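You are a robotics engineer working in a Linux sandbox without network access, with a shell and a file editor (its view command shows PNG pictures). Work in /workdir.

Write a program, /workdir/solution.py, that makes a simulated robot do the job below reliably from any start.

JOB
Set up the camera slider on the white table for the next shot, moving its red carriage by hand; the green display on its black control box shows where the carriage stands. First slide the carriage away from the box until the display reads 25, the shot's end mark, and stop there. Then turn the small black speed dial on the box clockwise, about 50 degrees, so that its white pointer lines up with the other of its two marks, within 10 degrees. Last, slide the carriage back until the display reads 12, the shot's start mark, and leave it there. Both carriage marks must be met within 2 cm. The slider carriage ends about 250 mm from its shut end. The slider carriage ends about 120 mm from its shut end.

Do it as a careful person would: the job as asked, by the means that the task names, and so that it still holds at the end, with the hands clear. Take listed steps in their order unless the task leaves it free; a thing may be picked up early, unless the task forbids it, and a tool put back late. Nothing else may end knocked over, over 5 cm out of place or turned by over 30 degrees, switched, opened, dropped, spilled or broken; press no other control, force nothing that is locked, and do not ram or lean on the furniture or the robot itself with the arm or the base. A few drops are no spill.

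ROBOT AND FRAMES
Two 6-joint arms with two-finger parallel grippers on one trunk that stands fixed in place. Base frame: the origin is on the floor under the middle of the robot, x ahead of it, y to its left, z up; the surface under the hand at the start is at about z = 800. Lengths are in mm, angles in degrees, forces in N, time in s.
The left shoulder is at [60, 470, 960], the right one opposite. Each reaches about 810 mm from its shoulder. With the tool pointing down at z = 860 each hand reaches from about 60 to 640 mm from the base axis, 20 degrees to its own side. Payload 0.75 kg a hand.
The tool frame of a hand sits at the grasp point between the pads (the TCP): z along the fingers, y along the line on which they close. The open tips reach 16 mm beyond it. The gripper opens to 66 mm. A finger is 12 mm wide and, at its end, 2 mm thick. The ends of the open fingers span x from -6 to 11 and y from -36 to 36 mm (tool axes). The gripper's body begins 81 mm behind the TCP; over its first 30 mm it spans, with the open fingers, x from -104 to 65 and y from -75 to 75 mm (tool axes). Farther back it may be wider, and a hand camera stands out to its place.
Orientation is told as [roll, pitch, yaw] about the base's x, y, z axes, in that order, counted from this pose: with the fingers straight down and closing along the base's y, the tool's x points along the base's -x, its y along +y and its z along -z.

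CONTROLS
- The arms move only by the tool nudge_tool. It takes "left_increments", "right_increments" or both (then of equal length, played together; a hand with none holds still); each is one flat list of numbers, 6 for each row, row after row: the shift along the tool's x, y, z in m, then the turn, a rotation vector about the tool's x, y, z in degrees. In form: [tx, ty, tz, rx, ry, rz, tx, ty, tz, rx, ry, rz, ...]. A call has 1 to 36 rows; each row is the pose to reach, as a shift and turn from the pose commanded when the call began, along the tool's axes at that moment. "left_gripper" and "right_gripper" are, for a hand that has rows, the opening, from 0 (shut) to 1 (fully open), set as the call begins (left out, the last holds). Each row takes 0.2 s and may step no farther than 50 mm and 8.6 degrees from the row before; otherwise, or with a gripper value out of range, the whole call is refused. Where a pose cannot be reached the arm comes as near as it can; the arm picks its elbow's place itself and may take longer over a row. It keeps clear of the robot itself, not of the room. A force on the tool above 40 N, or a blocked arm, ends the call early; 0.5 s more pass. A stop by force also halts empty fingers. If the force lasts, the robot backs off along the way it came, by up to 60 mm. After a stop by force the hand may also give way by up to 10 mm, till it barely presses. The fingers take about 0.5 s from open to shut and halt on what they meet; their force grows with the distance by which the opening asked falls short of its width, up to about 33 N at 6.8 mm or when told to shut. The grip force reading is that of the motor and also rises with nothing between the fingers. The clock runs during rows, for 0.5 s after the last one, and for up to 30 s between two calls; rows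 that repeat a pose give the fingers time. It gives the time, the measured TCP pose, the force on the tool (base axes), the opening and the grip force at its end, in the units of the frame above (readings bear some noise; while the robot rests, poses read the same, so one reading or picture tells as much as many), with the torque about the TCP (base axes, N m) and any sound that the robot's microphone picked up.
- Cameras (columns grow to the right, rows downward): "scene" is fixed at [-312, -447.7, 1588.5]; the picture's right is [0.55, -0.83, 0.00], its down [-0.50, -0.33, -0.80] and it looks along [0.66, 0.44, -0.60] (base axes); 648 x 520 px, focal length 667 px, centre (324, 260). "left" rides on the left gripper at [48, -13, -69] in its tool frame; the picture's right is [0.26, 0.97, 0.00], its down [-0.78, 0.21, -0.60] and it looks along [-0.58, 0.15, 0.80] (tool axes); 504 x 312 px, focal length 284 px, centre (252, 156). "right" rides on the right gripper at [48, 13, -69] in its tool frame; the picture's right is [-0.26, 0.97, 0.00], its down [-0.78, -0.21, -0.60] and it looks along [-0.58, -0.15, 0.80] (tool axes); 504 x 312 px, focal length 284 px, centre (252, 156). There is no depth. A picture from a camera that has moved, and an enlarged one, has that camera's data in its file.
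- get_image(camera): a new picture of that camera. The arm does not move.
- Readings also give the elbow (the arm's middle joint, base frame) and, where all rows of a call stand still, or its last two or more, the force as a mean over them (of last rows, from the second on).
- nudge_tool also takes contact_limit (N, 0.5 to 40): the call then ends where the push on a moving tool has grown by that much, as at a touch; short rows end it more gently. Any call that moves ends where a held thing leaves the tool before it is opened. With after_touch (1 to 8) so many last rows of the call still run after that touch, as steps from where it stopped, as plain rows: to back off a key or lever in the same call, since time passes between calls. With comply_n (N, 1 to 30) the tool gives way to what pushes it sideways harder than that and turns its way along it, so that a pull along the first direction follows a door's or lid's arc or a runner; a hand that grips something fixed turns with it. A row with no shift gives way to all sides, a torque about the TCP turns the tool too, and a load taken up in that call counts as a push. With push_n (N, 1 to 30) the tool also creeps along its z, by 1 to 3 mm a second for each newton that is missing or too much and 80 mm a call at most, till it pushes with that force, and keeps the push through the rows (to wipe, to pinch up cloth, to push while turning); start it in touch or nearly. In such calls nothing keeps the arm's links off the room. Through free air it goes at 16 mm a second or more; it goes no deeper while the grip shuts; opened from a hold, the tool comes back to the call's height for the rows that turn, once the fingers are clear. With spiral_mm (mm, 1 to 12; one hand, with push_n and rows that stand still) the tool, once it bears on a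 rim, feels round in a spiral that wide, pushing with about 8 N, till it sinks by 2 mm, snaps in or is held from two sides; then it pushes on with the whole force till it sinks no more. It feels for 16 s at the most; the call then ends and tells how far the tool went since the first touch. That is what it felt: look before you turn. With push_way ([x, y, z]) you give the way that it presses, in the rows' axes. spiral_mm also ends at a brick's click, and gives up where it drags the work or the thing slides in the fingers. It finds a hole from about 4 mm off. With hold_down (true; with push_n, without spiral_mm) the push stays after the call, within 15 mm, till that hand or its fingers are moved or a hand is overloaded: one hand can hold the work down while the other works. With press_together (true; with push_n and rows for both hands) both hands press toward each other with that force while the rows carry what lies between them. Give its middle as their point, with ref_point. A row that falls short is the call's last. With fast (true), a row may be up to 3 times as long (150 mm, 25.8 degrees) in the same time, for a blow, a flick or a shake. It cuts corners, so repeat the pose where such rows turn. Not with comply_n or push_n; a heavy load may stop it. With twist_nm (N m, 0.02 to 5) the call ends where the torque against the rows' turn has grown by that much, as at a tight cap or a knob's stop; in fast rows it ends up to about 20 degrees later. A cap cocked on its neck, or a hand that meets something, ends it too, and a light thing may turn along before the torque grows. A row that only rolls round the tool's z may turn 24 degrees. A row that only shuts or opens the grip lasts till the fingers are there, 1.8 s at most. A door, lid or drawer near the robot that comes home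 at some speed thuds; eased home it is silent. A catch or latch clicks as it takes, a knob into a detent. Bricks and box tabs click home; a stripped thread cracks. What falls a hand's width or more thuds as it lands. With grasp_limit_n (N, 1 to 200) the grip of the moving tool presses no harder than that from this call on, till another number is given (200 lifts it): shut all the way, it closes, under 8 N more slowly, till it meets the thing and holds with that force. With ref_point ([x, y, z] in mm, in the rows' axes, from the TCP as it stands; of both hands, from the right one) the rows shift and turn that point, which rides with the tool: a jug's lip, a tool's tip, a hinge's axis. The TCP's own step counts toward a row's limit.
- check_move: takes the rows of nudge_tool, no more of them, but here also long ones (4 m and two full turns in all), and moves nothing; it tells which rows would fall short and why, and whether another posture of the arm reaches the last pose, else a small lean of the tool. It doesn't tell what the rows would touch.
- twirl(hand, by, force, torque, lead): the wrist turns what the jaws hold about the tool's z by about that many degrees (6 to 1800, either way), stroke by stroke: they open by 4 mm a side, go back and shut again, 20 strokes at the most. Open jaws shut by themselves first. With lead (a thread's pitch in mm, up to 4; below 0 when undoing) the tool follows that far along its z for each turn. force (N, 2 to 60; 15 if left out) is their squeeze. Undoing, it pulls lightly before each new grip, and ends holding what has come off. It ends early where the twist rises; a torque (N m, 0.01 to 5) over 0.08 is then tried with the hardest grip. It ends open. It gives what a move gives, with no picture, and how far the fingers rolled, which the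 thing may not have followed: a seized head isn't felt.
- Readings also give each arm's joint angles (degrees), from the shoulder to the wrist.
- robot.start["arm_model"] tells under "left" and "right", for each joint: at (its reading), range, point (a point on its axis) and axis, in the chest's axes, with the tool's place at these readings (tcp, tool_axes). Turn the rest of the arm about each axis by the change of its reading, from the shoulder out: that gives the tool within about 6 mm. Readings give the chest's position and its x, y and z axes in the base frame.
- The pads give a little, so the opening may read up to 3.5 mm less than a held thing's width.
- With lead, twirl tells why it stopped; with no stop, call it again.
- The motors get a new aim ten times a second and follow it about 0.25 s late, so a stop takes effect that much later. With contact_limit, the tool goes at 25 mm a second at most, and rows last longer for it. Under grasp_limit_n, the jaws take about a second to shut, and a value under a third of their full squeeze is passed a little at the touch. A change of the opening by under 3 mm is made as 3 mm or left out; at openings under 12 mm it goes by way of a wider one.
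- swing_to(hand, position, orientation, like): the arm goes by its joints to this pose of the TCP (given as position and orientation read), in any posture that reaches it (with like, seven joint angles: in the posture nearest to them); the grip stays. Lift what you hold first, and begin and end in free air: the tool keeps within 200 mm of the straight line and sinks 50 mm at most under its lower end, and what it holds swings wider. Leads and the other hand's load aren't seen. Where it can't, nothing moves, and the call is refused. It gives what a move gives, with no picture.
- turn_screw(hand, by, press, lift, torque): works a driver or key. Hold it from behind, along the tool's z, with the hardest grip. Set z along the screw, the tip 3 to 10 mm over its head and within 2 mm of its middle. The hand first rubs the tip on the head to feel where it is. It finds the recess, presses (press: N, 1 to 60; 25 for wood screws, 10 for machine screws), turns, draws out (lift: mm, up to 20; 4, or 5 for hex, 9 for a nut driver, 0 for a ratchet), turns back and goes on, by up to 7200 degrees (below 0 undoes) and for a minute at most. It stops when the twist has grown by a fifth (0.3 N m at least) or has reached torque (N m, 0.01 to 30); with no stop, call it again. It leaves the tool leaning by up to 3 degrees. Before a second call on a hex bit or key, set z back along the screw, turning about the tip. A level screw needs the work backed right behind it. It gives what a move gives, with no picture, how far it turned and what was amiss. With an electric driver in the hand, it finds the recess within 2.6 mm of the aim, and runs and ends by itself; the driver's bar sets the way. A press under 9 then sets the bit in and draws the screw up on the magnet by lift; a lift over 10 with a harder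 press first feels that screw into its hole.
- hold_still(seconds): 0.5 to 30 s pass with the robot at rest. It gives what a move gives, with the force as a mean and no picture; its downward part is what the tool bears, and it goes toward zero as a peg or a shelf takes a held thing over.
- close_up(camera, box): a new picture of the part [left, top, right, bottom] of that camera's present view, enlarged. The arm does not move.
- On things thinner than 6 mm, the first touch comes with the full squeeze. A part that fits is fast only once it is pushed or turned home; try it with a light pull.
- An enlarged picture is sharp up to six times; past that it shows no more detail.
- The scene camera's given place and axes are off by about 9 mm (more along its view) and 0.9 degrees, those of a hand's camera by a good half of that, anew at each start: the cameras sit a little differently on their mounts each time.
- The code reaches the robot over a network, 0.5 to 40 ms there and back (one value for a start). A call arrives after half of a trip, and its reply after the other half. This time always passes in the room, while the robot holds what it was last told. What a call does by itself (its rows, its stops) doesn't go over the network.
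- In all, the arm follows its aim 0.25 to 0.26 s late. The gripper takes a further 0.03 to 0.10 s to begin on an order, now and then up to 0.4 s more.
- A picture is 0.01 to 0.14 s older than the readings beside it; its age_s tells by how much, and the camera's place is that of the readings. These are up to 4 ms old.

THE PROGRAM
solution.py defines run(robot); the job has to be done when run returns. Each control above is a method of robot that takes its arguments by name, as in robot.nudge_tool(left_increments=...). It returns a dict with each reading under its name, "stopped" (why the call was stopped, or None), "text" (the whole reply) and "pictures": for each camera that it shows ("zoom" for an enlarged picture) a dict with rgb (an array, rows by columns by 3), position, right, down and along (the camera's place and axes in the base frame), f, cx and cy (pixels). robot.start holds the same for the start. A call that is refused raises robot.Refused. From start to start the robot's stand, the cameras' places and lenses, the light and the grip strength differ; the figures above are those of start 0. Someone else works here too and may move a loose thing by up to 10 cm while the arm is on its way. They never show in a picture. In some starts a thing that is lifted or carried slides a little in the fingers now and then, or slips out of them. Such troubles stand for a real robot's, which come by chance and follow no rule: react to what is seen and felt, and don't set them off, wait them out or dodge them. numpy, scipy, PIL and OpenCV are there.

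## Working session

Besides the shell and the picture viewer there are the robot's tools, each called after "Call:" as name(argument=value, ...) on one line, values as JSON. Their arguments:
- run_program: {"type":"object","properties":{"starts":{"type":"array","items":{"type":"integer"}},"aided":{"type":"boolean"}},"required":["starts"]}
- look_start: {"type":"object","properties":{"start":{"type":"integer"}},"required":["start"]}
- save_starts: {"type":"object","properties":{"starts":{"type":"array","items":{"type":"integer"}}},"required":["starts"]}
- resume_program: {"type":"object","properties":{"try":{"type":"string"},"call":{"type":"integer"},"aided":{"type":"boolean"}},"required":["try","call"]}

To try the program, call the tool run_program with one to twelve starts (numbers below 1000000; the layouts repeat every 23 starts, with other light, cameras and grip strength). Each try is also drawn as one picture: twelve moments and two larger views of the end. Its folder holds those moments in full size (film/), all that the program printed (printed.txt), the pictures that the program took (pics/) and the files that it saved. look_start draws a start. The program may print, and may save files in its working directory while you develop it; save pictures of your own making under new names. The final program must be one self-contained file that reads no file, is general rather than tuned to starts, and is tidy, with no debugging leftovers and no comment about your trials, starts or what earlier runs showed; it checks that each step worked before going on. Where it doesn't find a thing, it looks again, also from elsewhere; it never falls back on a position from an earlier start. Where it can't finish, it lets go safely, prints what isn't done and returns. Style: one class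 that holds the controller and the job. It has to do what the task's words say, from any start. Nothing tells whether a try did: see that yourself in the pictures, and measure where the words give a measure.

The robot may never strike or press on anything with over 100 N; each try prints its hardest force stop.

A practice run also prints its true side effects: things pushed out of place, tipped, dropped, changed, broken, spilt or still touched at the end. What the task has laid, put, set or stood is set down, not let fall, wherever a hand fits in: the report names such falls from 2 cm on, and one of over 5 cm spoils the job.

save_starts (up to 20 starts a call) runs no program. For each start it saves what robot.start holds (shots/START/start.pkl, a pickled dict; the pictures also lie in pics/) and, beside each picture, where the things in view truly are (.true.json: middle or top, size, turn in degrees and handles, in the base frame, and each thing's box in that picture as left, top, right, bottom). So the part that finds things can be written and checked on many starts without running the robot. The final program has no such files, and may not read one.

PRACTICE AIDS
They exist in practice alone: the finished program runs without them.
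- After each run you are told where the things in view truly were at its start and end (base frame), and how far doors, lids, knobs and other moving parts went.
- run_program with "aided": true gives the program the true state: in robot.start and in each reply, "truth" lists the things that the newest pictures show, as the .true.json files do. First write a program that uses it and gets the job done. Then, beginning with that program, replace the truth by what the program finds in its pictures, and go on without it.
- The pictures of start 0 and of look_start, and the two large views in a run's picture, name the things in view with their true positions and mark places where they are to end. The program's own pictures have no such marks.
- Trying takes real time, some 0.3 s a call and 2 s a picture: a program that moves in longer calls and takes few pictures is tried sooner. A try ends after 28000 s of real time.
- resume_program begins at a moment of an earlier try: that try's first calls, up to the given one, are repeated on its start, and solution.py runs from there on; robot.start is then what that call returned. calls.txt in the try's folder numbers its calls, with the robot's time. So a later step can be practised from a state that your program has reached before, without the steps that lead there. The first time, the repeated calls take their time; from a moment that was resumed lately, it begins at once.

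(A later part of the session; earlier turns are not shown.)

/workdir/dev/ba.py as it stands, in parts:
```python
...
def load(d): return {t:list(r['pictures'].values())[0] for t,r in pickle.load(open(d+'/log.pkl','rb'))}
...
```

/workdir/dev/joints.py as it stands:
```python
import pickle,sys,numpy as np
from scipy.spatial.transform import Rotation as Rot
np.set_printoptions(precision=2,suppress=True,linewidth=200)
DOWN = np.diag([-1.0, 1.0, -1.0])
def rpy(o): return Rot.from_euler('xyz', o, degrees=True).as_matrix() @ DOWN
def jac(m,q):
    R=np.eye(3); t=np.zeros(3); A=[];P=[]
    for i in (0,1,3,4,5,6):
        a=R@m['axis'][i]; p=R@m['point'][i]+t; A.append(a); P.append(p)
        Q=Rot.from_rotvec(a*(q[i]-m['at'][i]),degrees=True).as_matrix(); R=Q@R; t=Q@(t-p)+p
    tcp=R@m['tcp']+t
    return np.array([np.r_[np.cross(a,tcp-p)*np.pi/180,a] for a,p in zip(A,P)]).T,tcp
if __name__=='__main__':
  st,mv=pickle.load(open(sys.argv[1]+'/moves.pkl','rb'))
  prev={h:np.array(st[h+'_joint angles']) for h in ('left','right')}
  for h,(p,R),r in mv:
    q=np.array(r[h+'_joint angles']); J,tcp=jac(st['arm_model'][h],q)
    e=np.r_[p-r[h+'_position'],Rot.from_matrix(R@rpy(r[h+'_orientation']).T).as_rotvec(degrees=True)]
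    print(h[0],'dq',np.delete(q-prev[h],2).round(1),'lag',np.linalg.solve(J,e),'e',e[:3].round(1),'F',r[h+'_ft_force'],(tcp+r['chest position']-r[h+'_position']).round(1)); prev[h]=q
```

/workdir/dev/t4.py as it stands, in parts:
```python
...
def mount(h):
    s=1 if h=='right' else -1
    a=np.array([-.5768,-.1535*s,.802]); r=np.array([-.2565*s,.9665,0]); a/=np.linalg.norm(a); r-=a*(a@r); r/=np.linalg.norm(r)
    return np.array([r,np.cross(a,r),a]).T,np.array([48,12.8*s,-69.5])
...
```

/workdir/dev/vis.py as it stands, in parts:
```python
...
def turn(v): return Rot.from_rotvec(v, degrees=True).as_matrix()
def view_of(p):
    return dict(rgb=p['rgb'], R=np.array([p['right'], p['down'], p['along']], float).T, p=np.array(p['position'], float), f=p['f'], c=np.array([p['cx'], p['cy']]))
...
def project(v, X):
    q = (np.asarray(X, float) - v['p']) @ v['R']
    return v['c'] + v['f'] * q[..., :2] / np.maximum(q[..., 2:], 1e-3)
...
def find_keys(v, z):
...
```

View /workdir/a.png

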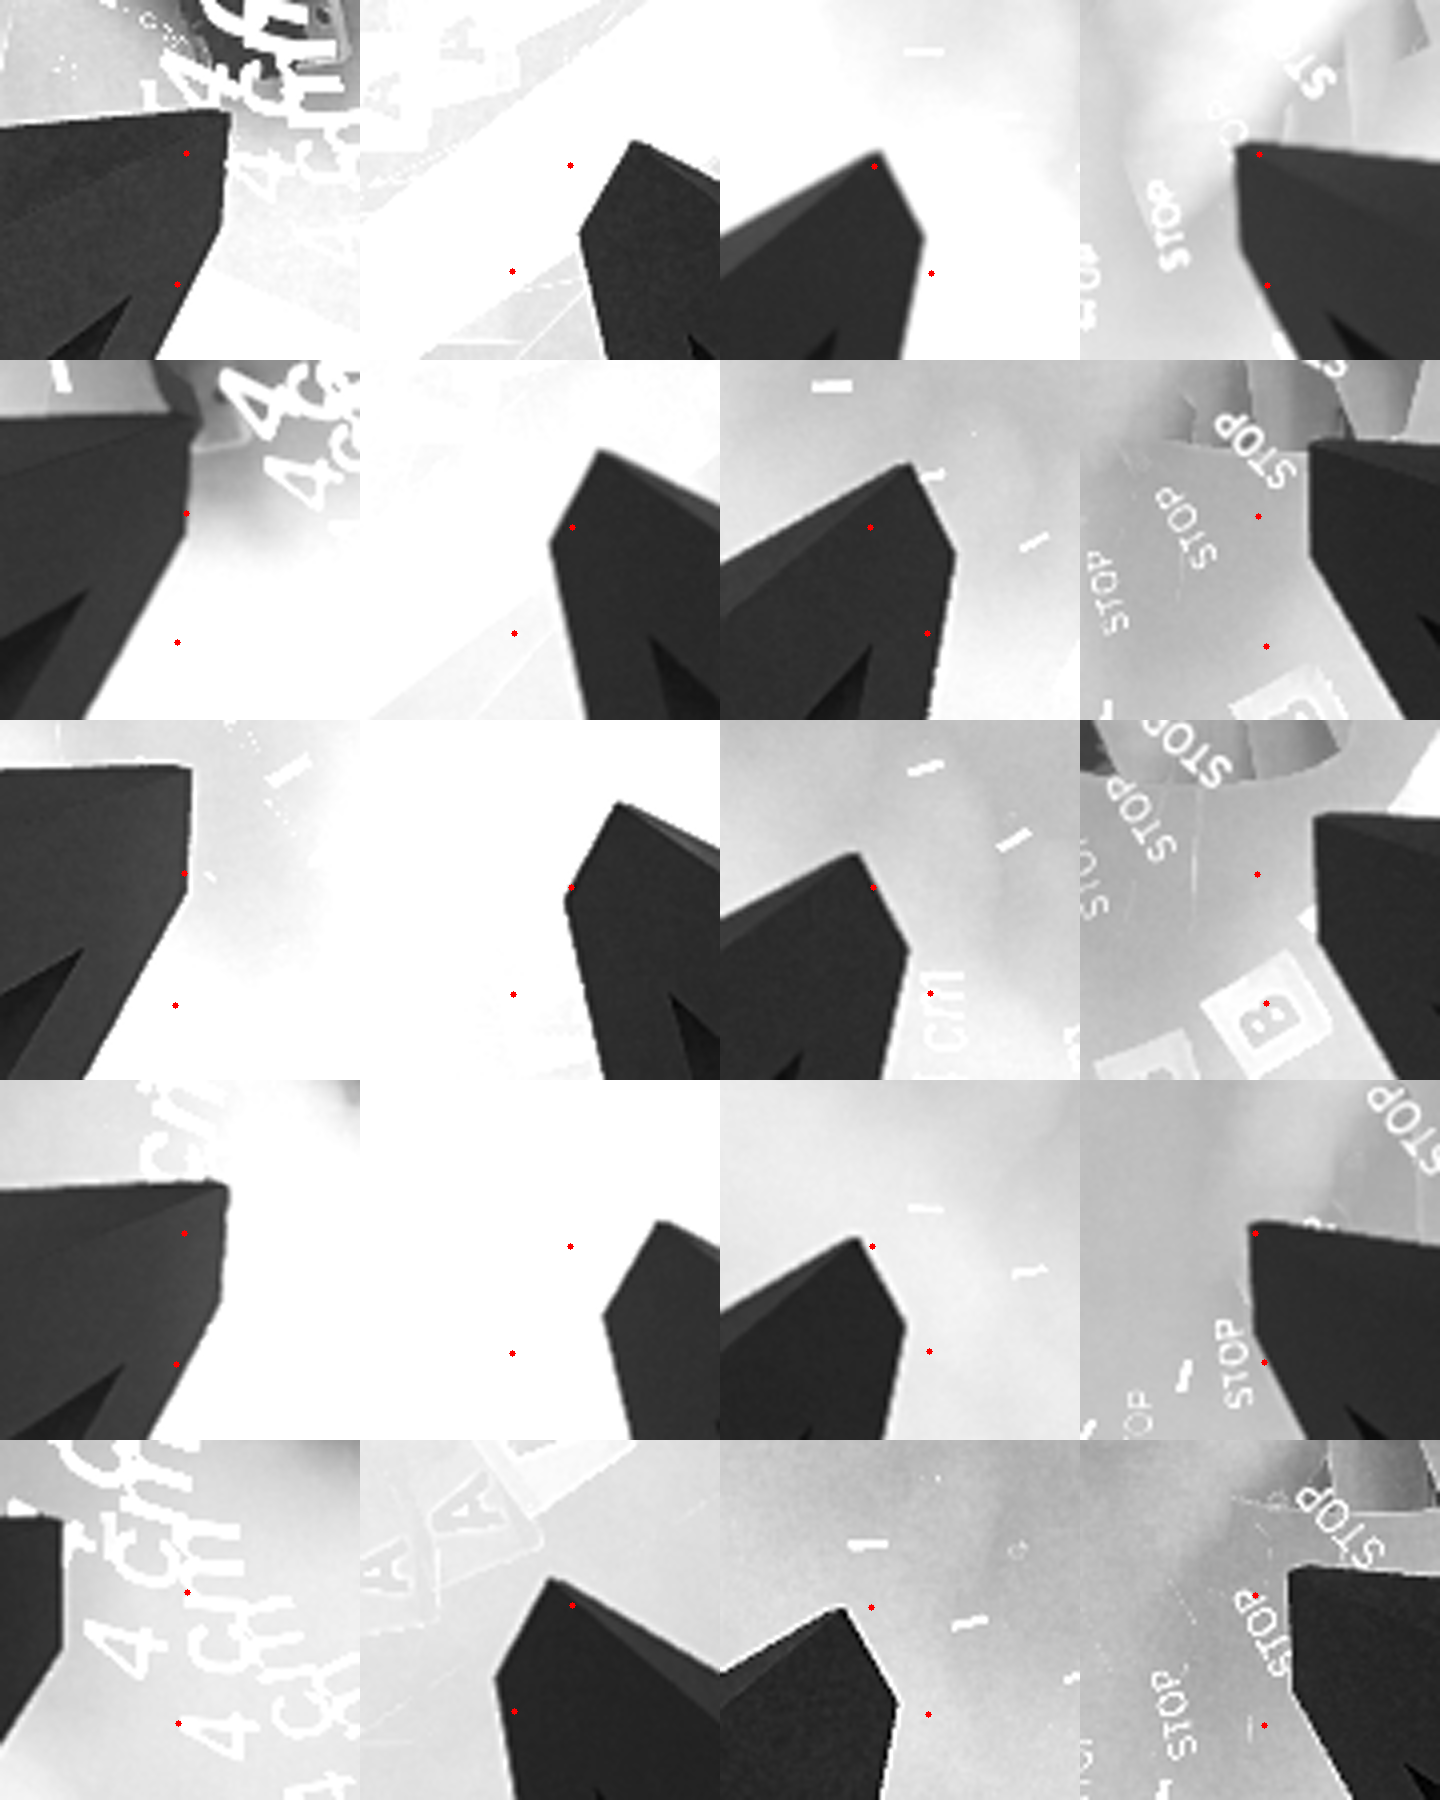

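```bash
cd /workdir; cat > dev/t6.py <<'E'
import sys,pickle,glob; sys.path.insert(0,'dev')
from vis import *
from t4 import mount
from PIL import Image
np.set_printoptions(precision=2,suppress=True,linewidth=200)
D=pickle.load(open('fing.pkl','rb'))
def outline(g,s,w,L=25):
    x0,hw,a,b,c,e,th,dw=g; y=s*(w+dw)/2
    return np.array([(x0+hw+a*L,y+s*(th+b*L),16-L),(x0+hw,y+s*th,16),(x0+hw,y,16),(x0-hw,y,16),(x0-hw-c*L,y+s*e*L,16-L),(x0-hw-c*L,y+s*50,16-L)])
def match(v,img,g,w,reach):
    out=[]
    for s in (-1,1):
        P=outline(g,s,w); tip=P[2:4].mean(0); c=project(v,tip); r=22
        T=np.full((r*8,r*8),255,np.uint8); cv2.fillPoly(T,[np.rint((project(v,P)-c+r)*4-.5).astype(np.int32)],0)
        T=cv2.resize(T,(2*r,2*r),interpolation=cv2.INTER_AREA).astype(np.float32)
        n=2*(r+reach); I=cv2.getRectSubPix(img.astype(np.float32),(n,n),tuple(c-.5))
        sc=cv2.matchTemplate(I,T,cv2.TM_CCOEFF_NORMED); i,j=np.unravel_index(sc.argmax(),sc.shape)
        out.append((tip,c+[j-reach,i-reach],sc.max()))
    return out
def calib(v,img,g,w):
    for reach in (45,5,3):
        m=match(v,img,g,w,reach)
        X=np.array([a[0] for a in m]); uv=np.array([a[1] for a in m])
        s=least_squares(lambda p:(project(dict(v,p=p),X)-uv).ravel(),v['p']); v=dict(v,p=s.x)
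    return v,s.fun,[a[2] for a in m]
def contour(img,c):
    lo=cv2.erode(img.astype(np.float32),np.ones((7,7))); hi=cv2.dilate(img.astype(np.float32),np.ones((7,7)))
    n=np.where(hi-lo>40,(img-lo)/(hi-lo+1e-3),(img>80)*1.); n[lo>80]=1
    up=cv2.resize(n,None,fx=4,fy=4,interpolation=cv2.INTER_LINEAR)<.5
    cs=cv2.findContours(up.astype(np.uint8),cv2.RETR_EXTERNAL,cv2.CHAIN_APPROX_NONE)[0]
    P=(np.concatenate(cs)[:,0]+.5)/4
    return P[np.linalg.norm(P-c,axis=1)<45][::4]
def dist(P,Q):
    d=[]
    for a,b in zip(Q[:4],Q[1:5]):
        t=np.clip((P-a)@(b-a)/((b-a)@(b-a)+1e-9),0,1); d.append(np.linalg.norm(P-a-t[:,None]*(b-a),axis=1))
    return np.min(d,0)
g=np.array([2.5,5,.4,.4,.3,0,2,0])
S=[]
for h,tv,mx,w,c6 in D:
    Rm,pm=mount(h); v=dict(tv,R=Rm,p=pm)
    v2,r,sc=calib(v,mx,g,w); print(h,v2['p']-pm,r,np.round(sc,2))
    S.append((v2,pm,[(s,ww,contour(im,project(v2,outline(g,s,ww)[2:4].mean(0)))) for im,ww in ((mx,66.),c6) for s in (-1,1)]))
def res(x):
    r=[]
    for k,(v,pm,cs) in enumerate(S):
        y=x[8+6*k:14+6*k]; vv=dict(v,p=pm+y[:3],R=turn(y[3:])@v['R'])
        for s,w,P in cs: r.append(dist(P,project(vv,outline(x[:8],s,w,45))))
        r.append(y[:3]/4); r.append(y[3:]/.3)
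    r.append([x[5]*30])
    return np.concatenate(r)
x0=np.r_[g,np.concatenate([np.r_[v['p']-pm,0,0,0] for v,pm,_ in S])]
s=least_squares(res,x0,loss='cauchy',f_scale=.7,max_nfev=60)
print(s.x[:8],np.median(s.fun)); Y=s.x[8:].reshape(-1,6); print(Y); print(Y.mean(0),Y.std(0))
g=s.x[:8]
for k,(h,tv,mx,w,c6) in enumerate(D):
    Rm,pm=mount(h); v=dict(tv,R=Rm,p=pm)
    v2,r,sc=calib(v,mx,g,w); v3,r3,sc3=calib(v,c6[0],g,40); print(h,v2['p']-pm,r,np.round(sc,2),v3['p']-pm,r3,np.round(sc3,2))
E
python dev/t6.py
```

```text
left [-3.45 -3.78  1.24] [0. 0. 0. 0.] [0.92 0.99]
right [ 1.34  0.96 -4.63] [ 0.15  0.64 -0.14 -0.58] [0.98 0.96]
left [-4.97  0.06 -1.51] [0. 0. 0. 0.] [0.85 0.99]
right [-2.15 -5.36 -3.17] [0. 0. 0. 0.] [0.97 0.93]
left [-6.59  0.11  1.06] [0. 0. 0. 0.] [0.96 0.98]
right [-3.89 -2.66  4.66] [ 0.24  1.   -0.21 -0.89] [0.97 0.96]
left [-5.01 -3.31  3.67] [-0.1   0.42  0.11 -0.47] [0.96 0.99]
right [ 0.74  1.23 -0.01] [ 0.29  1.23 -0.26 -1.11] [0.98 0.95]
left [-4.88  6.8   7.6 ] [-0.45  1.89  0.5  -2.12] [0.96 0.99]
right [-2.48 -1.13  5.55] [-0.12 -0.53  0.11  0.47] [0.98 0.93]
[6.85 4.95 0.2  0.42 0.33 0.08 1.47 0.12] 0.11843326865910797
[[ 0.69 -4.1   0.82  0.03 -0.1  -0.39]
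 [ 4.97  0.31 -5.64 -0.24  0.48 -0.2 ]
 [-1.13  0.28 -1.8   0.19  0.06 -0.11]
 [ 2.36 -5.55 -3.58 -0.07 -0.13 -0.06]
 [-2.41  0.29  0.64  0.07 -0.03  0.12]
 [-1.49 -2.41  3.61  0.1   1.2  -0.04]
 [-1.68 -1.89  2.58  0.94  0.66 -0.01]
 [ 5.28  0.7  -0.52 -0.12 -0.19 -0.4 ]
 [-0.9   6.37  7.32  0.29  0.06 -0.98]
 [ 1.55 -0.97  4.8  -0.22  0.01  0.56]]
[ 0.72 -0.7   0.82  0.1   0.2  -0.15] [2.62 3.07 3.73 0.33 0.42 0.38]
left [ 0.47 -3.72  1.49] [-0.11  0.47  0.13 -0.52] [0.95 0.99] [ 0.55 -3.74  1.36] [-0.11  0.47  0.12 -0.5 ] [0.98 0.99]
right [ 5.5   0.96 -5.3 ] [0. 0. 0. 0.] [0.99 0.97] [ 5.4   0.74 -4.92] [0. 0. 0. 0.] [0.99 0.99]
left [-1.01  0.11 -2.12] [-0.1   0.42  0.11 -0.47] [0.86 0.99] [-1.15  0.13 -1.39] [ 0.  0.  0. -0.] [0.98 0.99]
right [ 2.26 -5.31 -3.58] [0. 0. 0. 0.] [0.99 0.95] [ 2.48 -5.4  -4.32] [-0.03 -0.12  0.03  0.11] [0.99 0.99]
left [-2.6   0.15  0.91] [0. 0. 0. 0.] [0.99 1.  ] [-2.51  0.    0.55] [0. 0. 0. 0.] [0.98 1.  ]
right [ 0.03 -2.55  4.5 ] [ 0.13  0.53 -0.11 -0.47] [0.99 0.98] [ 0.18 -2.45  4.07] [0. 0. 0. 0.] [1.   0.99]
left [-0.79 -3.34  3.29] [-0.21  0.89  0.24 -0.99] [0.98 1.  ] [-1.21 -3.14  3.87] [-0.11  0.44  0.11 -0.47] [0.98 0.99]
right [ 4.9   1.23 -0.63] [ 0.12  0.52 -0.11 -0.47] [1.   0.98] [ 4.77  1.1  -0.32] [ 0.14  0.58 -0.13 -0.55] [1.   0.99]
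left [-0.77  6.65  7.45] [-0.44  1.88  0.5  -2.11] [0.97 0.99] [-0.75  6.72  7.16] [-0.34  1.46  0.37 -1.56] [0.99 0.99]
right [ 1.69 -1.13  4.98] [-0.26 -1.11  0.23  0.99] [0.99 0.97] [ 1.65 -1.07  4.71] [-0.23 -0.98  0.21  0.91] [1.   0.99]
```

```bash
cd /workdir; python dev/joints.py runs/007_start3; python dev/joints.py runs/007_start9; python dev/joints.py runs/006_start1 2>&1 | tail -30; python - <<'E'
import pickle
st,mv=pickle.load(open('runs/007_start3/moves.pkl','rb'))
print(st['arm_model']['left']); print(mv[-1][2]['text'])
E
```

```text
r dq [-11.8   3.8  -6.7  -0.1   2.4 -11.9] lag [-0.18  0.61 -0.61  0.22  0.05 -0.04] e [3.  0.7 0.2] F [-10.2, -1.7, -10.3] [-0.1 -0.2  0.3]
l dq [ 49.1  51.8 -69.7  -0.6  17.1  27.5] lag [   4.46   87.18 -169.08    0.23   82.27   -0.06] e [  2.6 -70.3 -11.7] F [-9.3, 10.2, -3.7] [-0.2 -0.1  0.4]
l dq [ 0.   1.  -1.3  0.   0.8  0. ] lag [   4.47  111.11 -218.07    0.08  106.87   -0.38] e [  2.3 -70.1  -9.1] F [-7.7, 10.1, -2.4] [-0.3 -0.1 -0.2]
l dq [  9.5 -18.3  43.    0.  -22.4 134.4] lag [  3.4   11.31 -20.99   0.77   7.2   -0.08] e [  0.1 -62.1   9.8] F [14.0, -22.6, 5.0] [ 0.1 -0.1 -0.3]
l dq [ 0.  -0.1  0.   0.  -0.1  0.3] lag [  3.4   11.32 -20.99   0.76   7.18  -0.39] e [  0.2 -62.1   9.8] F [13.1, -21.5, 4.1] [ 0.4 -0.4  0.5]
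l dq [  0.1  -0.1   0.4   0.   -0.4 -14.6] lag [  3.31  11.31 -21.1    0.82   7.46  -0.79] e [  0.4 -61.6  10.6] F [12.3, -22.0, 4.8] [-0.2 -0.3  0.1]
l dq [  0.    0.   -0.3   0.    0.4 -15.1] lag [  3.29  11.52 -21.06   0.78   7.25  -0.61] e [  0.9 -61.8   8.5] F [0.8, -3.2, -4.6] [ 0.1 -0.2 -0.4]
l dq [  0.   -0.1   0.    0.    0.  -14.9] lag [  3.29  11.6  -21.09   0.8    7.3   -0.81] e [  0.8 -61.8   8.1] F [3.3, -5.3, -3.0] [ 0.  -0.2  0. ]
l dq [  0.    0.    0.1  -0.1   0.  -14.9] lag [  3.29  11.59 -21.2    0.84   7.29  -0.93] e [  1.  -62.3   8.7] F [12.3, -20.8, 4.3] [ 0.3 -0.2  0.1]
l dq [  0.    0.    0.4   0.2  -0.3 -15.3] lag [  3.29  11.47 -21.22   0.65   7.49  -0.5 ] e [  1.4 -61.6   9.9] F [11.9, -21.6, 3.3] [-0.   0.4 -0.8]
l dq [  0.   -0.1  -0.2   0.    0.2 -14.9] lag [  3.3   11.6  -21.27   0.68   7.37  -0.57] e [  1.5 -62.1   9.1] F [13.3, -21.9, 4.2] [ 0.  -0.1  0.3]
l dq [-36.1 -41.6  38.5   0.2   1.4 -46.5] lag [ 9.07  7.37 -6.44  0.48 -1.42  5.61] e [ 19.5 -61.1  -5. ] F [12.1, -5.4, 3.5] [ 0.   0.  -0.1]
r dq [ 20.6  27.1 -14.6   0.2 -12.    5.9] lag [ 0.12  0.3  -0.37  0.05 -0.38 -0.08] e [ 1.9  2.6 -0.3] F [-12.2, -9.0, -5.4] [-0.2  0.2  0.1]
r dq [ 0.1  0.2 -0.1 -0.1  0.   0.1] lag [-0.03  0.17 -0.28  0.14 -0.37 -0.23] e [1.9 1.7 0.2] F [-11.8, -9.9, -5.0] [ 0.1 -0.1 -0.4]
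r dq [ 21.6   9.9 -12.9  -0.2   2.5  -3.2] lag [ 0.16  0.4  -0.61  0.25  0.34 -0.24] e [-1.1  2.3 -0.1] F [-10.2, -16.4, -7.4] [ 0.3 -0.2 -0.2]
r dq [ 0.1  0.1 -0.2  0.   0.1  0. ] lag [ 0.03  0.27 -0.34  0.35  0.18 -0.26] e [-0.8  1.5 -0.4] F [-9.8, -17.3, -8.1] [ 0.1 -0.1 -0.3]
r dq [  0.    0.2  -0.4  -0.1   0.4 -14.9] lag [ 0.   -0.02  0.09  0.39 -0.29 -0.29] e [-0.8  1.3 -0.3] F [-6.8, -12.4, -5.1] [ 0.5 -0.4  0.3]
r dq [  0.1   0.1   0.    0.   -0.2 -15. ] lag [-0.05 -0.14  0.16  0.41 -0.03 -0.34] e [-1.2  0.1  0.3] F [-4.4, -6.7, -1.1] [-0.2 -0.4  0. ]
r dq [  0.    0.   -0.1   0.    0.1 -15. ] lag [-0.05 -0.17  0.22  0.4  -0.18 -0.34] e [-1.   0.3  0.2] F [-8.0, -13.2, -4.5] [-0.  -0.2  0.5]
r dq [  0.    0.1   0.    0.    0.  -14.9] lag [-0.07 -0.2   0.28  0.42 -0.24 -0.46] e [-0.9  0.2  0.2] F [-4.9, -7.8, -1.3] [ 0.1 -0.2 -0.4]
r dq [  0.   0.   0.   0.   0. -15.] lag [-0.07 -0.16  0.2   0.39 -0.17 -0.36] e [-0.8  0.2  0.3] F [-4.4, -7.0, -2.0] [ 0.2 -0.3 -0.3]
r dq [  0.   0.   0.   0.   0. -15.] lag [-0.05 -0.23  0.31  0.35 -0.29 -0.35] e [-0.8  0.2  0.3] F [-4.2, -7.7, -1.0] [ 0.2 -0.3 -0.3]
r dq [ 1.1  0.5 -3.6  0.   2.6  1.1] lag [ 0.1   0.65 -0.86  0.03  0.31  0.11] e [2.7 1.3 1.3] F [-10.4, -3.4, -10.8] [-0.3 -0.3 -0.2]
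l dq [ 49.3  53.4 -73.4  -0.6  19.2  27.7] lag [   4.41  176.82 -350.4    -0.2   173.72   -0.92] e [  2.7 -69.7 -10.9] F [-5.3, 7.6, -1.5] [-0.  -0.   0.4]
l dq [ 0.   1.  -0.8  0.   0.8  0. ] lag [   4.43  249.85 -499.07   -0.65  248.37   -1.8 ] e [  3.  -70.2  -6. ] F [-4.1, 5.3, 0.3] [-0.  -0.2 -0.3]
l dq [  9.3 -20.4  45.9   0.  -24.2 134.4] lag [  3.65  11.66 -21.1    0.69   7.25   0.07] e [ -0.8 -63.6   7.8] F [15.7, -24.0, 5.9] [-0.2  0.  -0.1]
l dq [ 0.  -0.1  0.1  0.  -0.1  0.2] lag [  3.63  11.74 -21.2    0.65   7.35  -0.05] e [ -0.5 -63.5   7.7] F [14.8, -23.1, 6.3] [0.1 0.2 0.1]
l dq [  0.1  -0.3   0.4   0.1  -0.3 -14.6] lag [  3.57  11.95 -21.34   0.62   7.4   -0.4 ] e [  0.3 -63.8   6.9] F [2.4, -3.2, -4.5] [-0.4 -0.3 -0.2]
l dq [  0.1   0.    0.   -0.2   0.  -15. ] lag [  3.43  12.07 -21.48   0.77   7.56  -0.47] e [  0.8 -63.5   6.6] F [0.7, -0.8, -4.8] [ 0.  -0.1 -0.4]
l dq [  0.    0.   -0.1   0.1   0.1 -14.8] lag [  3.4   12.07 -21.39   0.72   7.4   -0.69] e [  1.2 -63.4   6.1] F [-1.2, 2.9, -6.4] [ 0.1 -0.2 -0.4]
l dq [  0.1  -0.1   0.    0.    0.1 -15. ] lag [  3.36  12.13 -21.41   0.64   7.41  -0.73] e [  1.7 -63.1   5.7] F [0.2, -0.2, -4.6] [-0.3 -0.   0. ]
l dq [  0.    0.    0.   -0.1  -0.1 -15.1] lag [  3.36  12.2  -21.46   0.71   7.5   -0.63] e [  1.4 -63.2   5.4] F [9.0, -14.1, 3.3] [-0.1 -0.3 -0.3]
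l dq [  0.    0.    0.    0.    0.  -14.8] lag [  3.31  12.18 -21.41   0.69   7.45  -0.77] e [  1.8 -62.9   5.3] F [11.2, -18.8, 3.6] [ 0.3 -0.  -0.4]
l dq [-36.5 -41.   38.    0.1   1.6 -46.8] lag [ 9.5   7.22 -6.21  0.64 -1.33  5.76] e [ 17.7 -63.2  -5.4] F [12.0, -5.3, 6.1] [-0.2  0.3 -0. ]
r dq [ 20.9  27.  -14.8  -0.1 -11.9   6.2] lag [ 0.13  0.48 -0.55  0.12 -0.19 -0.07] e [ 1.9  3.  -0.7] F [-12.7, -9.3, -5.2] [-0.2  0.2 -0.2]
r dq [ 0.1  0.2 -0.4 -0.1  0.   0. ] lag [-0.03  0.24 -0.15  0.28 -0.2  -0.24] e [ 0.8  1.5 -1. ] F [-13.6, -10.2, -6.7] [-0.2  0.   0.1]
r dq [ 21.5   9.9 -12.3  -0.1   2.4  -3.3] lag [ 0.28  0.37 -0.86  0.29  0.4  -0.12] e [-1.7  3.4  1.5] F [-11.3, -17.3, -7.7] [-0.2 -0.1  0. ]
r dq [ 0.   0.1 -0.1  0.   0.   0. ] lag [ 0.21  0.26 -0.75  0.29  0.4  -0.09] e [-1.5  2.7  1.8] F [-11.4, -17.7, -8.0] [ 0.2 -0.4  0. ]
r dq [  0.1   0.3  -0.6   0.    0.6 -14.9] lag [ 0.13 -0.08 -0.15  0.28 -0.19 -0.27] e [-1.1  2.   1.4] F [-9.5, -14.7, -6.5] [ 0.1 -0.4  0.3]
r dq [  0.    0.1   0.    0.    0.  -14.9] lag [ 0.11 -0.08 -0.12  0.28 -0.14 -0.39] e [-1.1  1.7  1.3] F [-6.1, -10.7, -2.5] [ 0.1 -0.6 -0.6]
r dq [  0.1   0.   -0.1   0.   -0.1 -15. ] lag [ 0.05 -0.11 -0.08  0.27 -0.12 -0.35] e [-0.8  1.2  1.3] F [-4.9, -10.3, -2.9] [ 0.1 -0.1 -0.1]
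r dq [  0.    0.    0.    0.    0.  -14.8] lag [ 0.03 -0.14  0.01  0.27 -0.17 -0.56] e [-0.8  1.   1.1] F [-8.9, -15.2, -6.4] [ 0.  -0.3 -0.3]
r dq [  0.    0.   -0.1   0.    0.  -15.1] lag [ 0.02 -0.19  0.11  0.28 -0.22 -0.47] e [-0.9  0.8  1. ] F [-6.5, -9.8, -2.3] [ 0.1 -0.2  0.1]
r dq [  0.1   0.    0.    0.   -0.1 -14.8] lag [-0.01 -0.19  0.06  0.25 -0.06 -0.6 ] e [-0.8  0.3  1.2] F [-0.5, -1.6, 2.8] [-0.4  0.1  0.3]
l dq [  0.    0.    0.8   0.   -0.9 -64.7] lag [ 0.03  0.73 -0.06 -0.23  0.31 -0.2 ] e [-0.4  1.3 -5.8] F [-2.3, 2.5, 2.5] [-0.5  0.1 -0.2]
l dq [ 0.   0.  -2.3  0.   3.9 -0.1] lag [ 0.06 -0.56 -0.68 -0.34  0.44  0.04] e [ 1.7 -1.1  8.1] F [-6.3, 6.1, -7.0] [ 0.  -0.3  0.3]
l dq [ -0.1   0.   -0.5   0.    0.6 -49.9] lag [ 0.09 -0.47 -0.21 -0.37 -0.03 -0.12] e [ 1.2 -0.7  5. ] F [-3.8, 4.7, -3.4] [ 0.3  0.3 -0.2]
l dq [ 0.   0.   0.   0.   0.  -0.2] lag [ 0.05 -0.56 -0.42 -0.28  0.22  0.02] e [ 1.3 -0.8  6.8] F [-3.5, 3.4, -5.7] [ 0.4  0.2 -0.4]
l dq [ 0.   0.  -0.1  0.   0.4  0. ] lag [ 0.04 -0.64 -0.56 -0.28  0.21  0.01] e [ 1.8 -1.3  8.1] F [-5.0, 6.4, -8.1] [ 0.4  0.4 -0.6]
l dq [ 0.   0.  -0.3  0.   0.3  0. ] lag [ 0.06 -0.73 -0.58 -0.32  0.24  0.03] e [ 1.8 -1.3  9. ] F [-5.1, 5.9, -7.1] [ 0.6  0.1 -0.2]
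l dq [ 0.  -0.1 -0.3  0.   0.4  0. ] lag [ 0.06 -0.79 -0.5  -0.37  0.13  0.04] e [ 1.9 -1.2  9.1] F [-4.1, 5.2, -8.1] [0.7 0.2 0.3]
l dq [ 0.   0.  -0.2  0.   0.3  0. ] lag [ 0.06 -0.88 -0.53 -0.28  0.21  0.02] e [ 1.6 -1.3 10. ] F [-3.9, 4.6, -7.6] [0.3 0.2 0.2]
l dq [ 0.1  0.  -0.4  0.   0.4  0. ] lag [ 0.03 -0.94 -0.47 -0.28  0.2  -0.01] e [ 1.6 -0.9 10.2] F [-3.7, 5.3, -7.0] [-0.1 -0.2  0.5]
l dq [ 0.   0.  -0.3  0.   0.3  0. ] lag [ 0.05 -0.96 -0.44 -0.28  0.19  0.01] e [ 1.4 -0.9 10.2] F [-4.0, 4.3, -7.8] [-0.1 -0.5 -0. ]
l dq [0.  0.  0.  0.  0.3 0. ] lag [ 0.05 -1.06 -0.6  -0.28  0.23  0.01] e [ 1.8 -1.4 11.8] F [-3.5, 2.8, -8.1] [-0.3 -0.2 -0.4]
l dq [ 0.   0.  -0.1  0.   0.   0. ] lag [ 0.07 -0.88 -0.39 -0.32 -0.02  0.14] e [ 1.7 -1.3  9.3] F [-2.5, 2.1, -6.2] [-0.1 -0.4 -0.4]
l dq [-0.1  0.   0.   0.  -0.2  0. ] lag [ 0.07 -0.83 -0.07 -0.32 -0.18  0.14] e [ 1.1 -0.6  7.2] F [0.4, -2.0, -2.7] [ 0.3  0.2 -0.5]
l dq [ 0.  -0.1  0.   0.  -0.4  0. ] lag [ 0.09 -0.77  0.26 -0.36 -0.2   0.16] e [0.2 0.5 5.1] F [4.9, -7.0, 1.4] [0.3 0.2 0.2]
l dq [ 0.   0.   0.   0.  -0.3  0. ] lag [ 0.07 -0.71  0.51 -0.32 -0.2   0.13] e [-0.5  1.4  3.3] F [8.7, -11.5, 2.8] [0.3 0.3 0.4]
l dq [ 0.   0.   0.3  0.  -0.3  0. ] lag [ 0.05 -0.52  0.38 -0.27 -0.17  0.1 ] e [-0.2  1.1  2.4] F [9.1, -11.4, 4.3] [ 0.4  0.3 -0. ]
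l dq [ 0.   0.   0.3  0.  -0.3  0. ] lag [ 0.04 -0.46  0.39 -0.27 -0.25  0.09] e [0.  1.  1.8] F [8.0, -10.9, 4.1] [ 0.4  0.4 -0.2]
l dq [ 0.   0.   0.3  0.  -0.5  0. ] lag [ 0.06 -0.36  0.25 -0.32 -0.07  0.02] e [0.  1.  1.7] F [8.6, -11.2, 4.5] [0.6 0.1 0.2]
l dq [ 0.   0.   0.3  0.  -0.3  0. ] lag [ 0.08 -0.34  0.4  -0.32 -0.24  0.04] e [-0.2  1.   0.8] F [8.3, -11.1, 2.9] [ 0.2  0.4 -0.2]
l dq [ 0.   0.   0.2  0.  -0.3  0. ] lag [ 0.08 -0.21  0.38 -0.37 -0.21  0.06] e [-0.1  1.1 -0.2] F [7.7, -9.0, 3.5] [ 0.4  0.4 -0.3]
l dq [ 0.   0.   0.3  0.  -0.4  0. ] lag [ 0.07 -0.11  0.31 -0.32 -0.16  0.04] e [-0.1  1.  -0.7] F [7.3, -8.3, 3.9] [ 0.4  0.3 -0.3]
l dq [-37.8 -35.5  21.8   0.5  15.2 -13.1] lag [ 0.36 -0.94 -0.89 -0.75  0.37  0.65] e [0.1 0.7 9.6] F [2.3, -0.8, -9.1] [ 0.1 -0.2 -0.3]
r dq [ 27.7  35.5 -34.4  -0.1  -1.7  27.7] lag [ 0.27  0.66 -0.84 -0.29  0.16  0.23] e [ 1.3  2.8 -1. ] F [-15.6, -15.0, -9.7] [ 0.2 -0.2 -0.4]
r dq [ 27.3   8.3 -13.7  -0.6   5.2  12.3] lag [ 0.01  0.61 -0.84  0.31  0.32 -0.02] e [-0.4  2.1 -1. ] F [-8.7, -25.4, -12.0] [-0.3 -0.3  0.3]
r dq [  0.    0.   12.    0.1 -10.5   0.1] lag [ 0.01 -1.52  0.52  0.26 -0.41 -0.17] e [-1.4 -0.9 10.5] F [8.8, 21.9, 4.5] [-0.4  0.  -0.2]
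r dq [ -1.    5.9 -12.7  -0.2   5.4 -45.9] lag [-0.27  0.08  0.25  0.4  -0.39 -0.51] e [ 1.3  0.3 -2. ] F [-11.6, -26.8, -10.1] [-0.1  0.2  0.6]
r dq [ -6.4  13.9 -26.4   0.   11.5 -41.7] lag [-0.2  -0.05  1.22  0.37 -0.23 -0.17] e [ 0.1 -1.4 -5.5] F [-3.3, -4.3, 1.9] [ 0.3  0.  -0.1]
r dq [ 10.3 -16.2  40.4 -10.9 -25.1 105.8] lag [ 0.12 -2.16  0.8  -0.1  -0.26  0.36] e [-1.4 -1.8 15.5] F [6.9, 21.9, 1.8] [ 0.   0.  -0.2]
r dq [ -7.    4.9 -10.8  11.    7.8  -7.7] lag [-0.16  0.09  0.14  0.36 -0.29 -0.04] e [ 0.5  0.4 -1.6] F [-12.6, -25.9, -7.4] [-0.2  0.3  0.3]
r dq [  0.8  -0.1   4.6 -10.5  -8.3   1.6] lag [ 0.16 -1.29  0.91 -0.21 -0.61  0.3 ] e [-1.1 -0.4  7.7] F [9.8, 17.8, 5.1] [-0.1  0.1  0.4]
{'at': [0.09, -3.6, 0.0, 86.62, -0.08, 97.48, 0.09], 'range': [[-175.0, 175.0], [-104.0, 70.0], [0.0, 0.0], [2.0, 178.0], [-175.0, 175.0], [-105.0, 126.0], [-175.0, 175.0]], 'point': [[60.0, 470.0, -48.1], [60.0, 470.0, 0.0], [60.0, 470.0, 0.0], [100.6, 469.9, 303.1], [299.1, 469.6, 327.5], [398.4, 469.4, 339.6], [397.5, 469.6, 234.9]], 'axis': [[0.0, 0.0, -1.0], [0.0016, 1.0, 0.0], [0.0, 0.0, 0.0], [0.0016, 1.0, 0.0], [-0.9926, 0.0016, -0.1216], [0.0015, 1.0, 0.0014], [0.0086, -0.0014, 1.0]], 'slides': [False, False, False, False, False, False, False], 'tcp': [396.7, 469.7, 139.9], 'tool_axes': [[-1.0, -0.0008, 0.0078], [-0.0008, 1.0, 0.0014], [-0.0078, 0.0014, -1.0]]}
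clock: 38.2
left_position: [333.8, 358.0, 1086.0]
left_orientation: [0.6, 0.4, 3.5]
left_ft_force: [6.8, -3.9, 0.4]
left_moment: [-0.07, -0.14, 0.04]
left_grip_width: 66.1
left_gripper_force: 0.0
left_joint angles: [22.5, -11.5, 0.0, 97.7, -0.4, 94.4, 25.9]
left_elbow: [59.1, 469.9, 1266.1]
right_position: [315.8, -75.2, 1019.7]
right_orientation: [0.1, 0.4, 129.7]
right_ft_force: [-4.2, -7.7, -1.0]
right_moment: [0.15, -0.18, -0.01]
right_grip_width: 66.1
right_gripper_force: 0.1
right_joint angles: [57.2, 22.8, 0.0, 66.1, -0.4, 91.3, -72.5]
right_elbow: [152.9, -326.0, 1213.1]
right joints allow a turn about the tool's z of: [240.0, -100.0]
chest position: [-0.0, -0.1, 959.9]
chest axes: [[1.0, 0.0, 0.0], [0.0, 1.0, 0.0], [0.0, 0.0, 1.0]]
```

```bash
cd /workdir; python - <<'E'
import sys,pickle,glob,json,time; sys.path.insert(0,'dev')
from vis import *
np.set_printoptions(precision=1,suppress=True,linewidth=200)
st,mv=pickle.load(open('runs/007_start3/moves.pkl','rb'))
print(mv[1][2]['text'][:600]); print(mv[1][2]['stopped'], mv[1][2].keys())
for n in range(40):
    s=pickle.load(open(f'shots/{n}/start.pkl','rb'))
    T=json.load(open(f'shots/{n}/pics/000_scene.true.json'))['things']
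    stop=[t for t in T if 'stop key' in t['name'] and 'slider' in t['name']][0]['handles'][0]
    out=[]
    for c in ('scene','left','right'):
        t=time.process_time()
        k=find_keys(view_of(s['pictures'][c]),870)
        if k is None: out.append(f'{c} none'); continue
        d=k[2]-k[0]; out.append(f"{c} {k[0]-stop} yaw {np.degrees(np.arctan2(d[1],d[0]))-90:.1f} len {np.linalg.norm(d):.0f} t {time.process_time()-t:.2f}")
    print(n,stop,' | '.join(out))
E
```

```text
clock: 4.8
left_position: [412.4, 65.3, 1041.7]
left_orientation: [0.4, -0.6, -21.3]
left_ft_force: [-9.3, 10.2, -3.7]
left_moment: [-0.23, -0.28, -0.04]
left_grip_width: 66.1
left_gripper_force: 0.1
left_joint angles: [49.2, 48.2, 0.0, 16.9, -0.7, 114.6, 27.6]
left_elbow: [232.1, 270.9, 1115.1]
left hand out of reach, approached as far as the arm can: row 15 (row 15: the arm is stretched; short by 13.0 mm and 1.0 degrees)
right_position: [327.9, -401.1, 1121.0]
right_orientation: [-0.1, -0.2, 0.0]
right_ft_force: [-7.9, -1.0, -5.9]
right_moment: [-0.01, -0.29, -0.06]
right_grip_width: 66.1
ri
None dict_keys(['stopped', 'text', 'clock', 'left_position', 'left_orientation', 'left_ft_force', 'left_moment', 'left_grip_width', 'left_gripper_force', 'left_joint angles', 'left_elbow', 'left hand out of reach, approached as far as the arm can', 'right_position', 'right_orientation', 'right_ft_force', 'right_moment', 'right_grip_width', 'right_gripper_force', 'right_joint angles', 'right_elbow', "left joints allow a turn about the tool's z of", 'chest position', 'chest axes', 'truth', 'pictures'])
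0 [280.0, -5.0, 870.0] scene [-10.4   2.8   0. ] yaw -0.3 len 116 t 0.08 | left none | right none
1 [280.0, 95.0, 870.0] scene [  0.1 -20.9   0. ] yaw 1.0 len 115 t 0.04 | left [ 2.6 -9.6  0. ] yaw 4.7 len 112 t 0.03 | right none
2 [280.0, 45.0, 870.0] scene [  8.2 -15.1   0. ] yaw 0.4 len 116 t 0.04 | left [ 6.6 -4.3  0. ] yaw 2.7 len 118 t 0.06 | right none
3 [280.0, -5.0, 870.0] scene [-1.1  2.9  0. ] yaw -0.7 len 118 t 0.06 | left none | right none
4 [280.0, 95.0, 870.0] scene [25.2 15.9  0. ] yaw -0.7 len 121 t 0.06 | left [6.3 1.9 0. ] yaw 2.4 len 114 t 0.03 | right noneTraceback (most recent call last):
  File "<stdin>", line 9, in <module>
IndexError: list index out of range
```

```bash
cd /workdir; python - <<'E'
import sys,pickle,glob,json,time; sys.path.insert(0,'dev')
from vis import *
np.set_printoptions(precision=1,suppress=True,linewidth=200)
for n in range(40):
    s=pickle.load(open(f'shots/{n}/start.pkl','rb'))
    T=sum([json.load(open(f))['things'] for f in glob.glob(f'shots/{n}/pics/*.true.json')],[])
    stop=[np.array(t['pivot'])+[-75,0,10] for t in T if 'slider speed dial' in t['name']][0]
    out=[]
    for c in ('scene','left','right'):
        t=time.process_time()
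        k=find_keys(view_of(s['pictures'][c]),870)
        if k is None: out.append(f'{c} none'); continue
        d=k[2]-k[0]; out.append(f"{c} {k[0]-stop} yaw {np.degrees(np.arctan2(d[1],d[0]))-90:.1f} len {np.linalg.norm(d):.0f}")
    print(n,stop,' | '.join(out), s['left_position'], s['right_position'])
E
```

```text
0 [280.  -5. 870.] scene [-10.4   2.8   0. ] yaw -0.3 len 116 | left none | right none [300.5, 470.2, 1144.2] [288.0, -304.0, 1149.0]
1 [280.  95. 870.] scene [  0.1 -20.9   0. ] yaw 1.0 len 115 | left [ 2.6 -9.6  0. ] yaw 4.7 len 112 | right none [285.0, 55.9, 1100.7] [300.9, -187.0, 1102.0]
2 [280.  45. 870.] scene [  8.2 -15.1   0. ] yaw 0.4 len 116 | left [ 6.6 -4.3  0. ] yaw 2.7 len 118 | right none [289.0, 32.0, 1099.2] [268.2, -231.2, 1154.7]
3 [280.  -5. 870.] scene [-1.1  2.9  0. ] yaw -0.7 len 118 | left none | right none [396.7, 469.7, 1100.0] [289.3, -356.1, 1103.4]
4 [280.  95. 870.] scene [25.2 15.9  0. ] yaw -0.7 len 121 | left [6.3 1.9 0. ] yaw 2.4 len 114 | right none [278.1, 83.3, 1100.6] [304.6, -181.4, 1102.1]
5 [280.  45. 870.] scene [ 3.8 -9.3  0. ] yaw 0.9 len 115 | left none | right none [300.1, 469.9, 1158.4] [298.9, -293.8, 1170.7]
6 [280.  -5. 870.] scene [1.  5.6 0. ] yaw -0.8 len 115 | left none | right none [300.5, 470.0, 1157.8] [250.9, -334.6, 1198.7]
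7 [280.  95. 870.] scene [-15.   -6.1   0. ] yaw 1.1 len 114 | left none | right none [280.9, 74.3, 1099.7] [340.6, -243.2, 1102.2]
8 [280.  45. 870.] scene [ 5.5 -2.5  0. ] yaw -0.6 len 114 | left none | right none [287.5, 42.1, 1100.2] [347.8, -276.7, 1101.4]
9 [280.  -5. 870.] scene [10.3 12.1  0. ] yaw 0.8 len 118 | left none | right none [396.6, 470.3, 1096.4] [326.1, -407.3, 1102.6]
10 [280.  95. 870.] scene [-2.2 -4.8  0. ] yaw 0.5 len 114 | left [10.   9.8  0. ] yaw -0.6 len 115 | right none [278.2, 82.5, 1100.2] [307.6, -176.3, 1101.8]
11 [280.  45. 870.] scene [19.7 19.8  0. ] yaw 1.4 len 111 | left none | right none [287.2, 44.9, 1100.0] [313.0, -278.0, 1130.5]
12 [280.  -5. 870.] scene [-12.7 -15.1   0. ] yaw 0.1 len 116 | left none | right none [300.4, 469.5, 1158.4] [294.7, -296.9, 1166.2]
13 [280.  95. 870.] scene [15.7 12.1  0. ] yaw 0.8 len 114 | left [21.4  3.9  0. ] yaw 1.0 len 119 | right none [282.3, 66.4, 1100.5] [302.6, -184.4, 1101.5]
14 [280.  45. 870.] scene [9.5 7.9 0. ] yaw 0.6 len 119 | left none | right none [288.2, 36.2, 1099.8] [376.9, -323.5, 1102.8]
15 [280.  95. 870.] scene [28.6 11.1  0. ] yaw 1.2 len 113 | left [-1.4 -2.8  0. ] yaw -2.0 len 114 | right none [285.4, 53.0, 1099.9] [311.0, -170.3, 1102.0]
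16 [280.  45. 870.] scene [-2.4  2.   0. ] yaw 1.7 len 114 | left none | right none [396.7, 469.7, 1097.1] [340.1, -319.7, 1102.7]
17 [280.  95. 870.] scene [-8.8  8.   0. ] yaw -0.1 len 114 | left none | right none [285.6, 52.3, 1100.6] [334.8, -251.9, 1101.8]
18 [280.  45. 870.] scene [ 17.9 -28.8   0. ] yaw 1.3 len 112 | left [9.6 1.5 0. ] yaw -1.0 len 118 | right none [285.4, 52.2, 1100.1] [298.7, -292.6, 1129.9]
19 [280.  45. 870.] scene [ 8.1 14.3  0. ] yaw 0.8 len 115 | left none | right none [300.2, 469.9, 1150.8] [310.1, -281.6, 1154.1]
20 [280.  45. 870.] scene [  2.7 -21.6   0. ] yaw 1.5 len 113 | left none | right none [286.1, 51.1, 1100.3] [363.2, -343.8, 1102.0]
21 [280.  45. 870.] scene [15.5 13.4  0. ] yaw -1.6 len 119 | left none | right none [396.9, 470.4, 1098.8] [331.9, -255.3, 1102.2]
22 [280.  45. 870.] scene [ 5.  -1.3  0. ] yaw 1.0 len 119 | left none | right none [285.2, 55.2, 1100.7] [291.6, -300.3, 1158.2]
23 [280.  -5. 870.] scene [-21.9 -11.7   0. ] yaw -1.4 len 115 | left none | right none [300.5, 470.2, 1157.6] [254.4, -332.6, 1184.1]
24 [280.  95. 870.] scene [26.5  3.9  0. ] yaw 1.3 len 114 | left [ 9.1 -1.4  0. ] yaw 2.9 len 113 | right none [280.2, 76.6, 1101.1] [299.1, -189.8, 1101.7]
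25 [280.  45. 870.] scene [-3.6  2.9  0. ] yaw 1.3 len 115 | left none | right none [300.5, 470.7, 1157.5] [296.1, -295.8, 1185.4]
26 [280.  -5. 870.] scene [14.7 -6.2  0. ] yaw -1.0 len 116 | left none | right none [300.4, 469.9, 1158.5] [291.8, -300.4, 1180.6]
27 [280.  95. 870.] scene [-4.3 -8.4  0. ] yaw -0.7 len 118 | left [10.3 -0.5  0. ] yaw 2.5 len 111 | right none [273.8, 95.8, 1100.5] [311.4, -169.9, 1101.5]
28 [280.  45. 870.] scene [11.9 -9.5  0. ] yaw 0.2 len 116 | left none | right none [396.9, 470.2, 1119.6] [357.4, -300.0, 1122.5]
29 [280.  -5. 870.] scene [ -5.4 -11.1   0. ] yaw -0.5 len 115 | left [434.8 634.9   0. ] yaw -81.9 len 128 | right none [396.7, 470.0, 1097.5] [332.7, -312.0, 1102.8]
30 [280.  95. 870.] scene [-6.   5.8  0. ] yaw -0.0 len 115 | left [-5.9  9.6  0. ] yaw 4.1 len 113 | right none [276.9, 87.3, 1100.2] [309.9, -171.5, 1101.5]
31 [280.  45. 870.] scene [-2.9 13.4  0. ] yaw 0.2 len 117 | left none | right none [287.8, 41.1, 1100.2] [343.5, -238.9, 1101.6]
32 [280.  -5. 870.] scene [ 7.  13.3  0. ] yaw -0.3 len 116 | left none | right none [396.8, 470.4, 1096.3] [338.9, -440.2, 1102.5]
33 [280.  95. 870.] scene [2.5 9.7 0. ] yaw 0.7 len 118 | left none | right none [283.0, 66.0, 1099.6] [258.9, -130.9, 1121.9]
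34 [280.  45. 870.] scene [11.5 34.3  0. ] yaw 1.6 len 112 | left none | right none [396.3, 469.5, 1098.2] [336.1, -249.2, 1101.5]
35 [280.  -5. 870.] scene [-14.4  -4.5   0. ] yaw -0.8 len 117 | left none | right none [397.0, 469.4, 1098.4] [291.0, -339.1, 1102.7]
36 [280.  95. 870.] scene [-8.6 -6.   0. ] yaw 0.0 len 117 | left [15.3 -3.8  0. ] yaw 0.8 len 112 | right none [285.3, 51.0, 1100.6] [296.2, -194.7, 1101.5]
37 [280.  45. 870.] scene [3.3 1.6 0. ] yaw 0.7 len 114 | left none | right none [288.7, 33.6, 1099.7] [326.1, -262.7, 1102.6]
38 [280.  95. 870.] scene [-4.  -8.2  0. ] yaw -0.0 len 116 | left [ 4.4 -4.9  0. ] yaw -1.6 len 113 | right none [275.3, 91.3, 1101.1] [314.1, -163.7, 1101.8]
39 [280.  45. 870.] scene [-14.2  -2.2   0. ] yaw -1.4 len 117 | left none | right none [397.1, 469.9, 1134.8] [310.7, -279.8, 1140.5]
```

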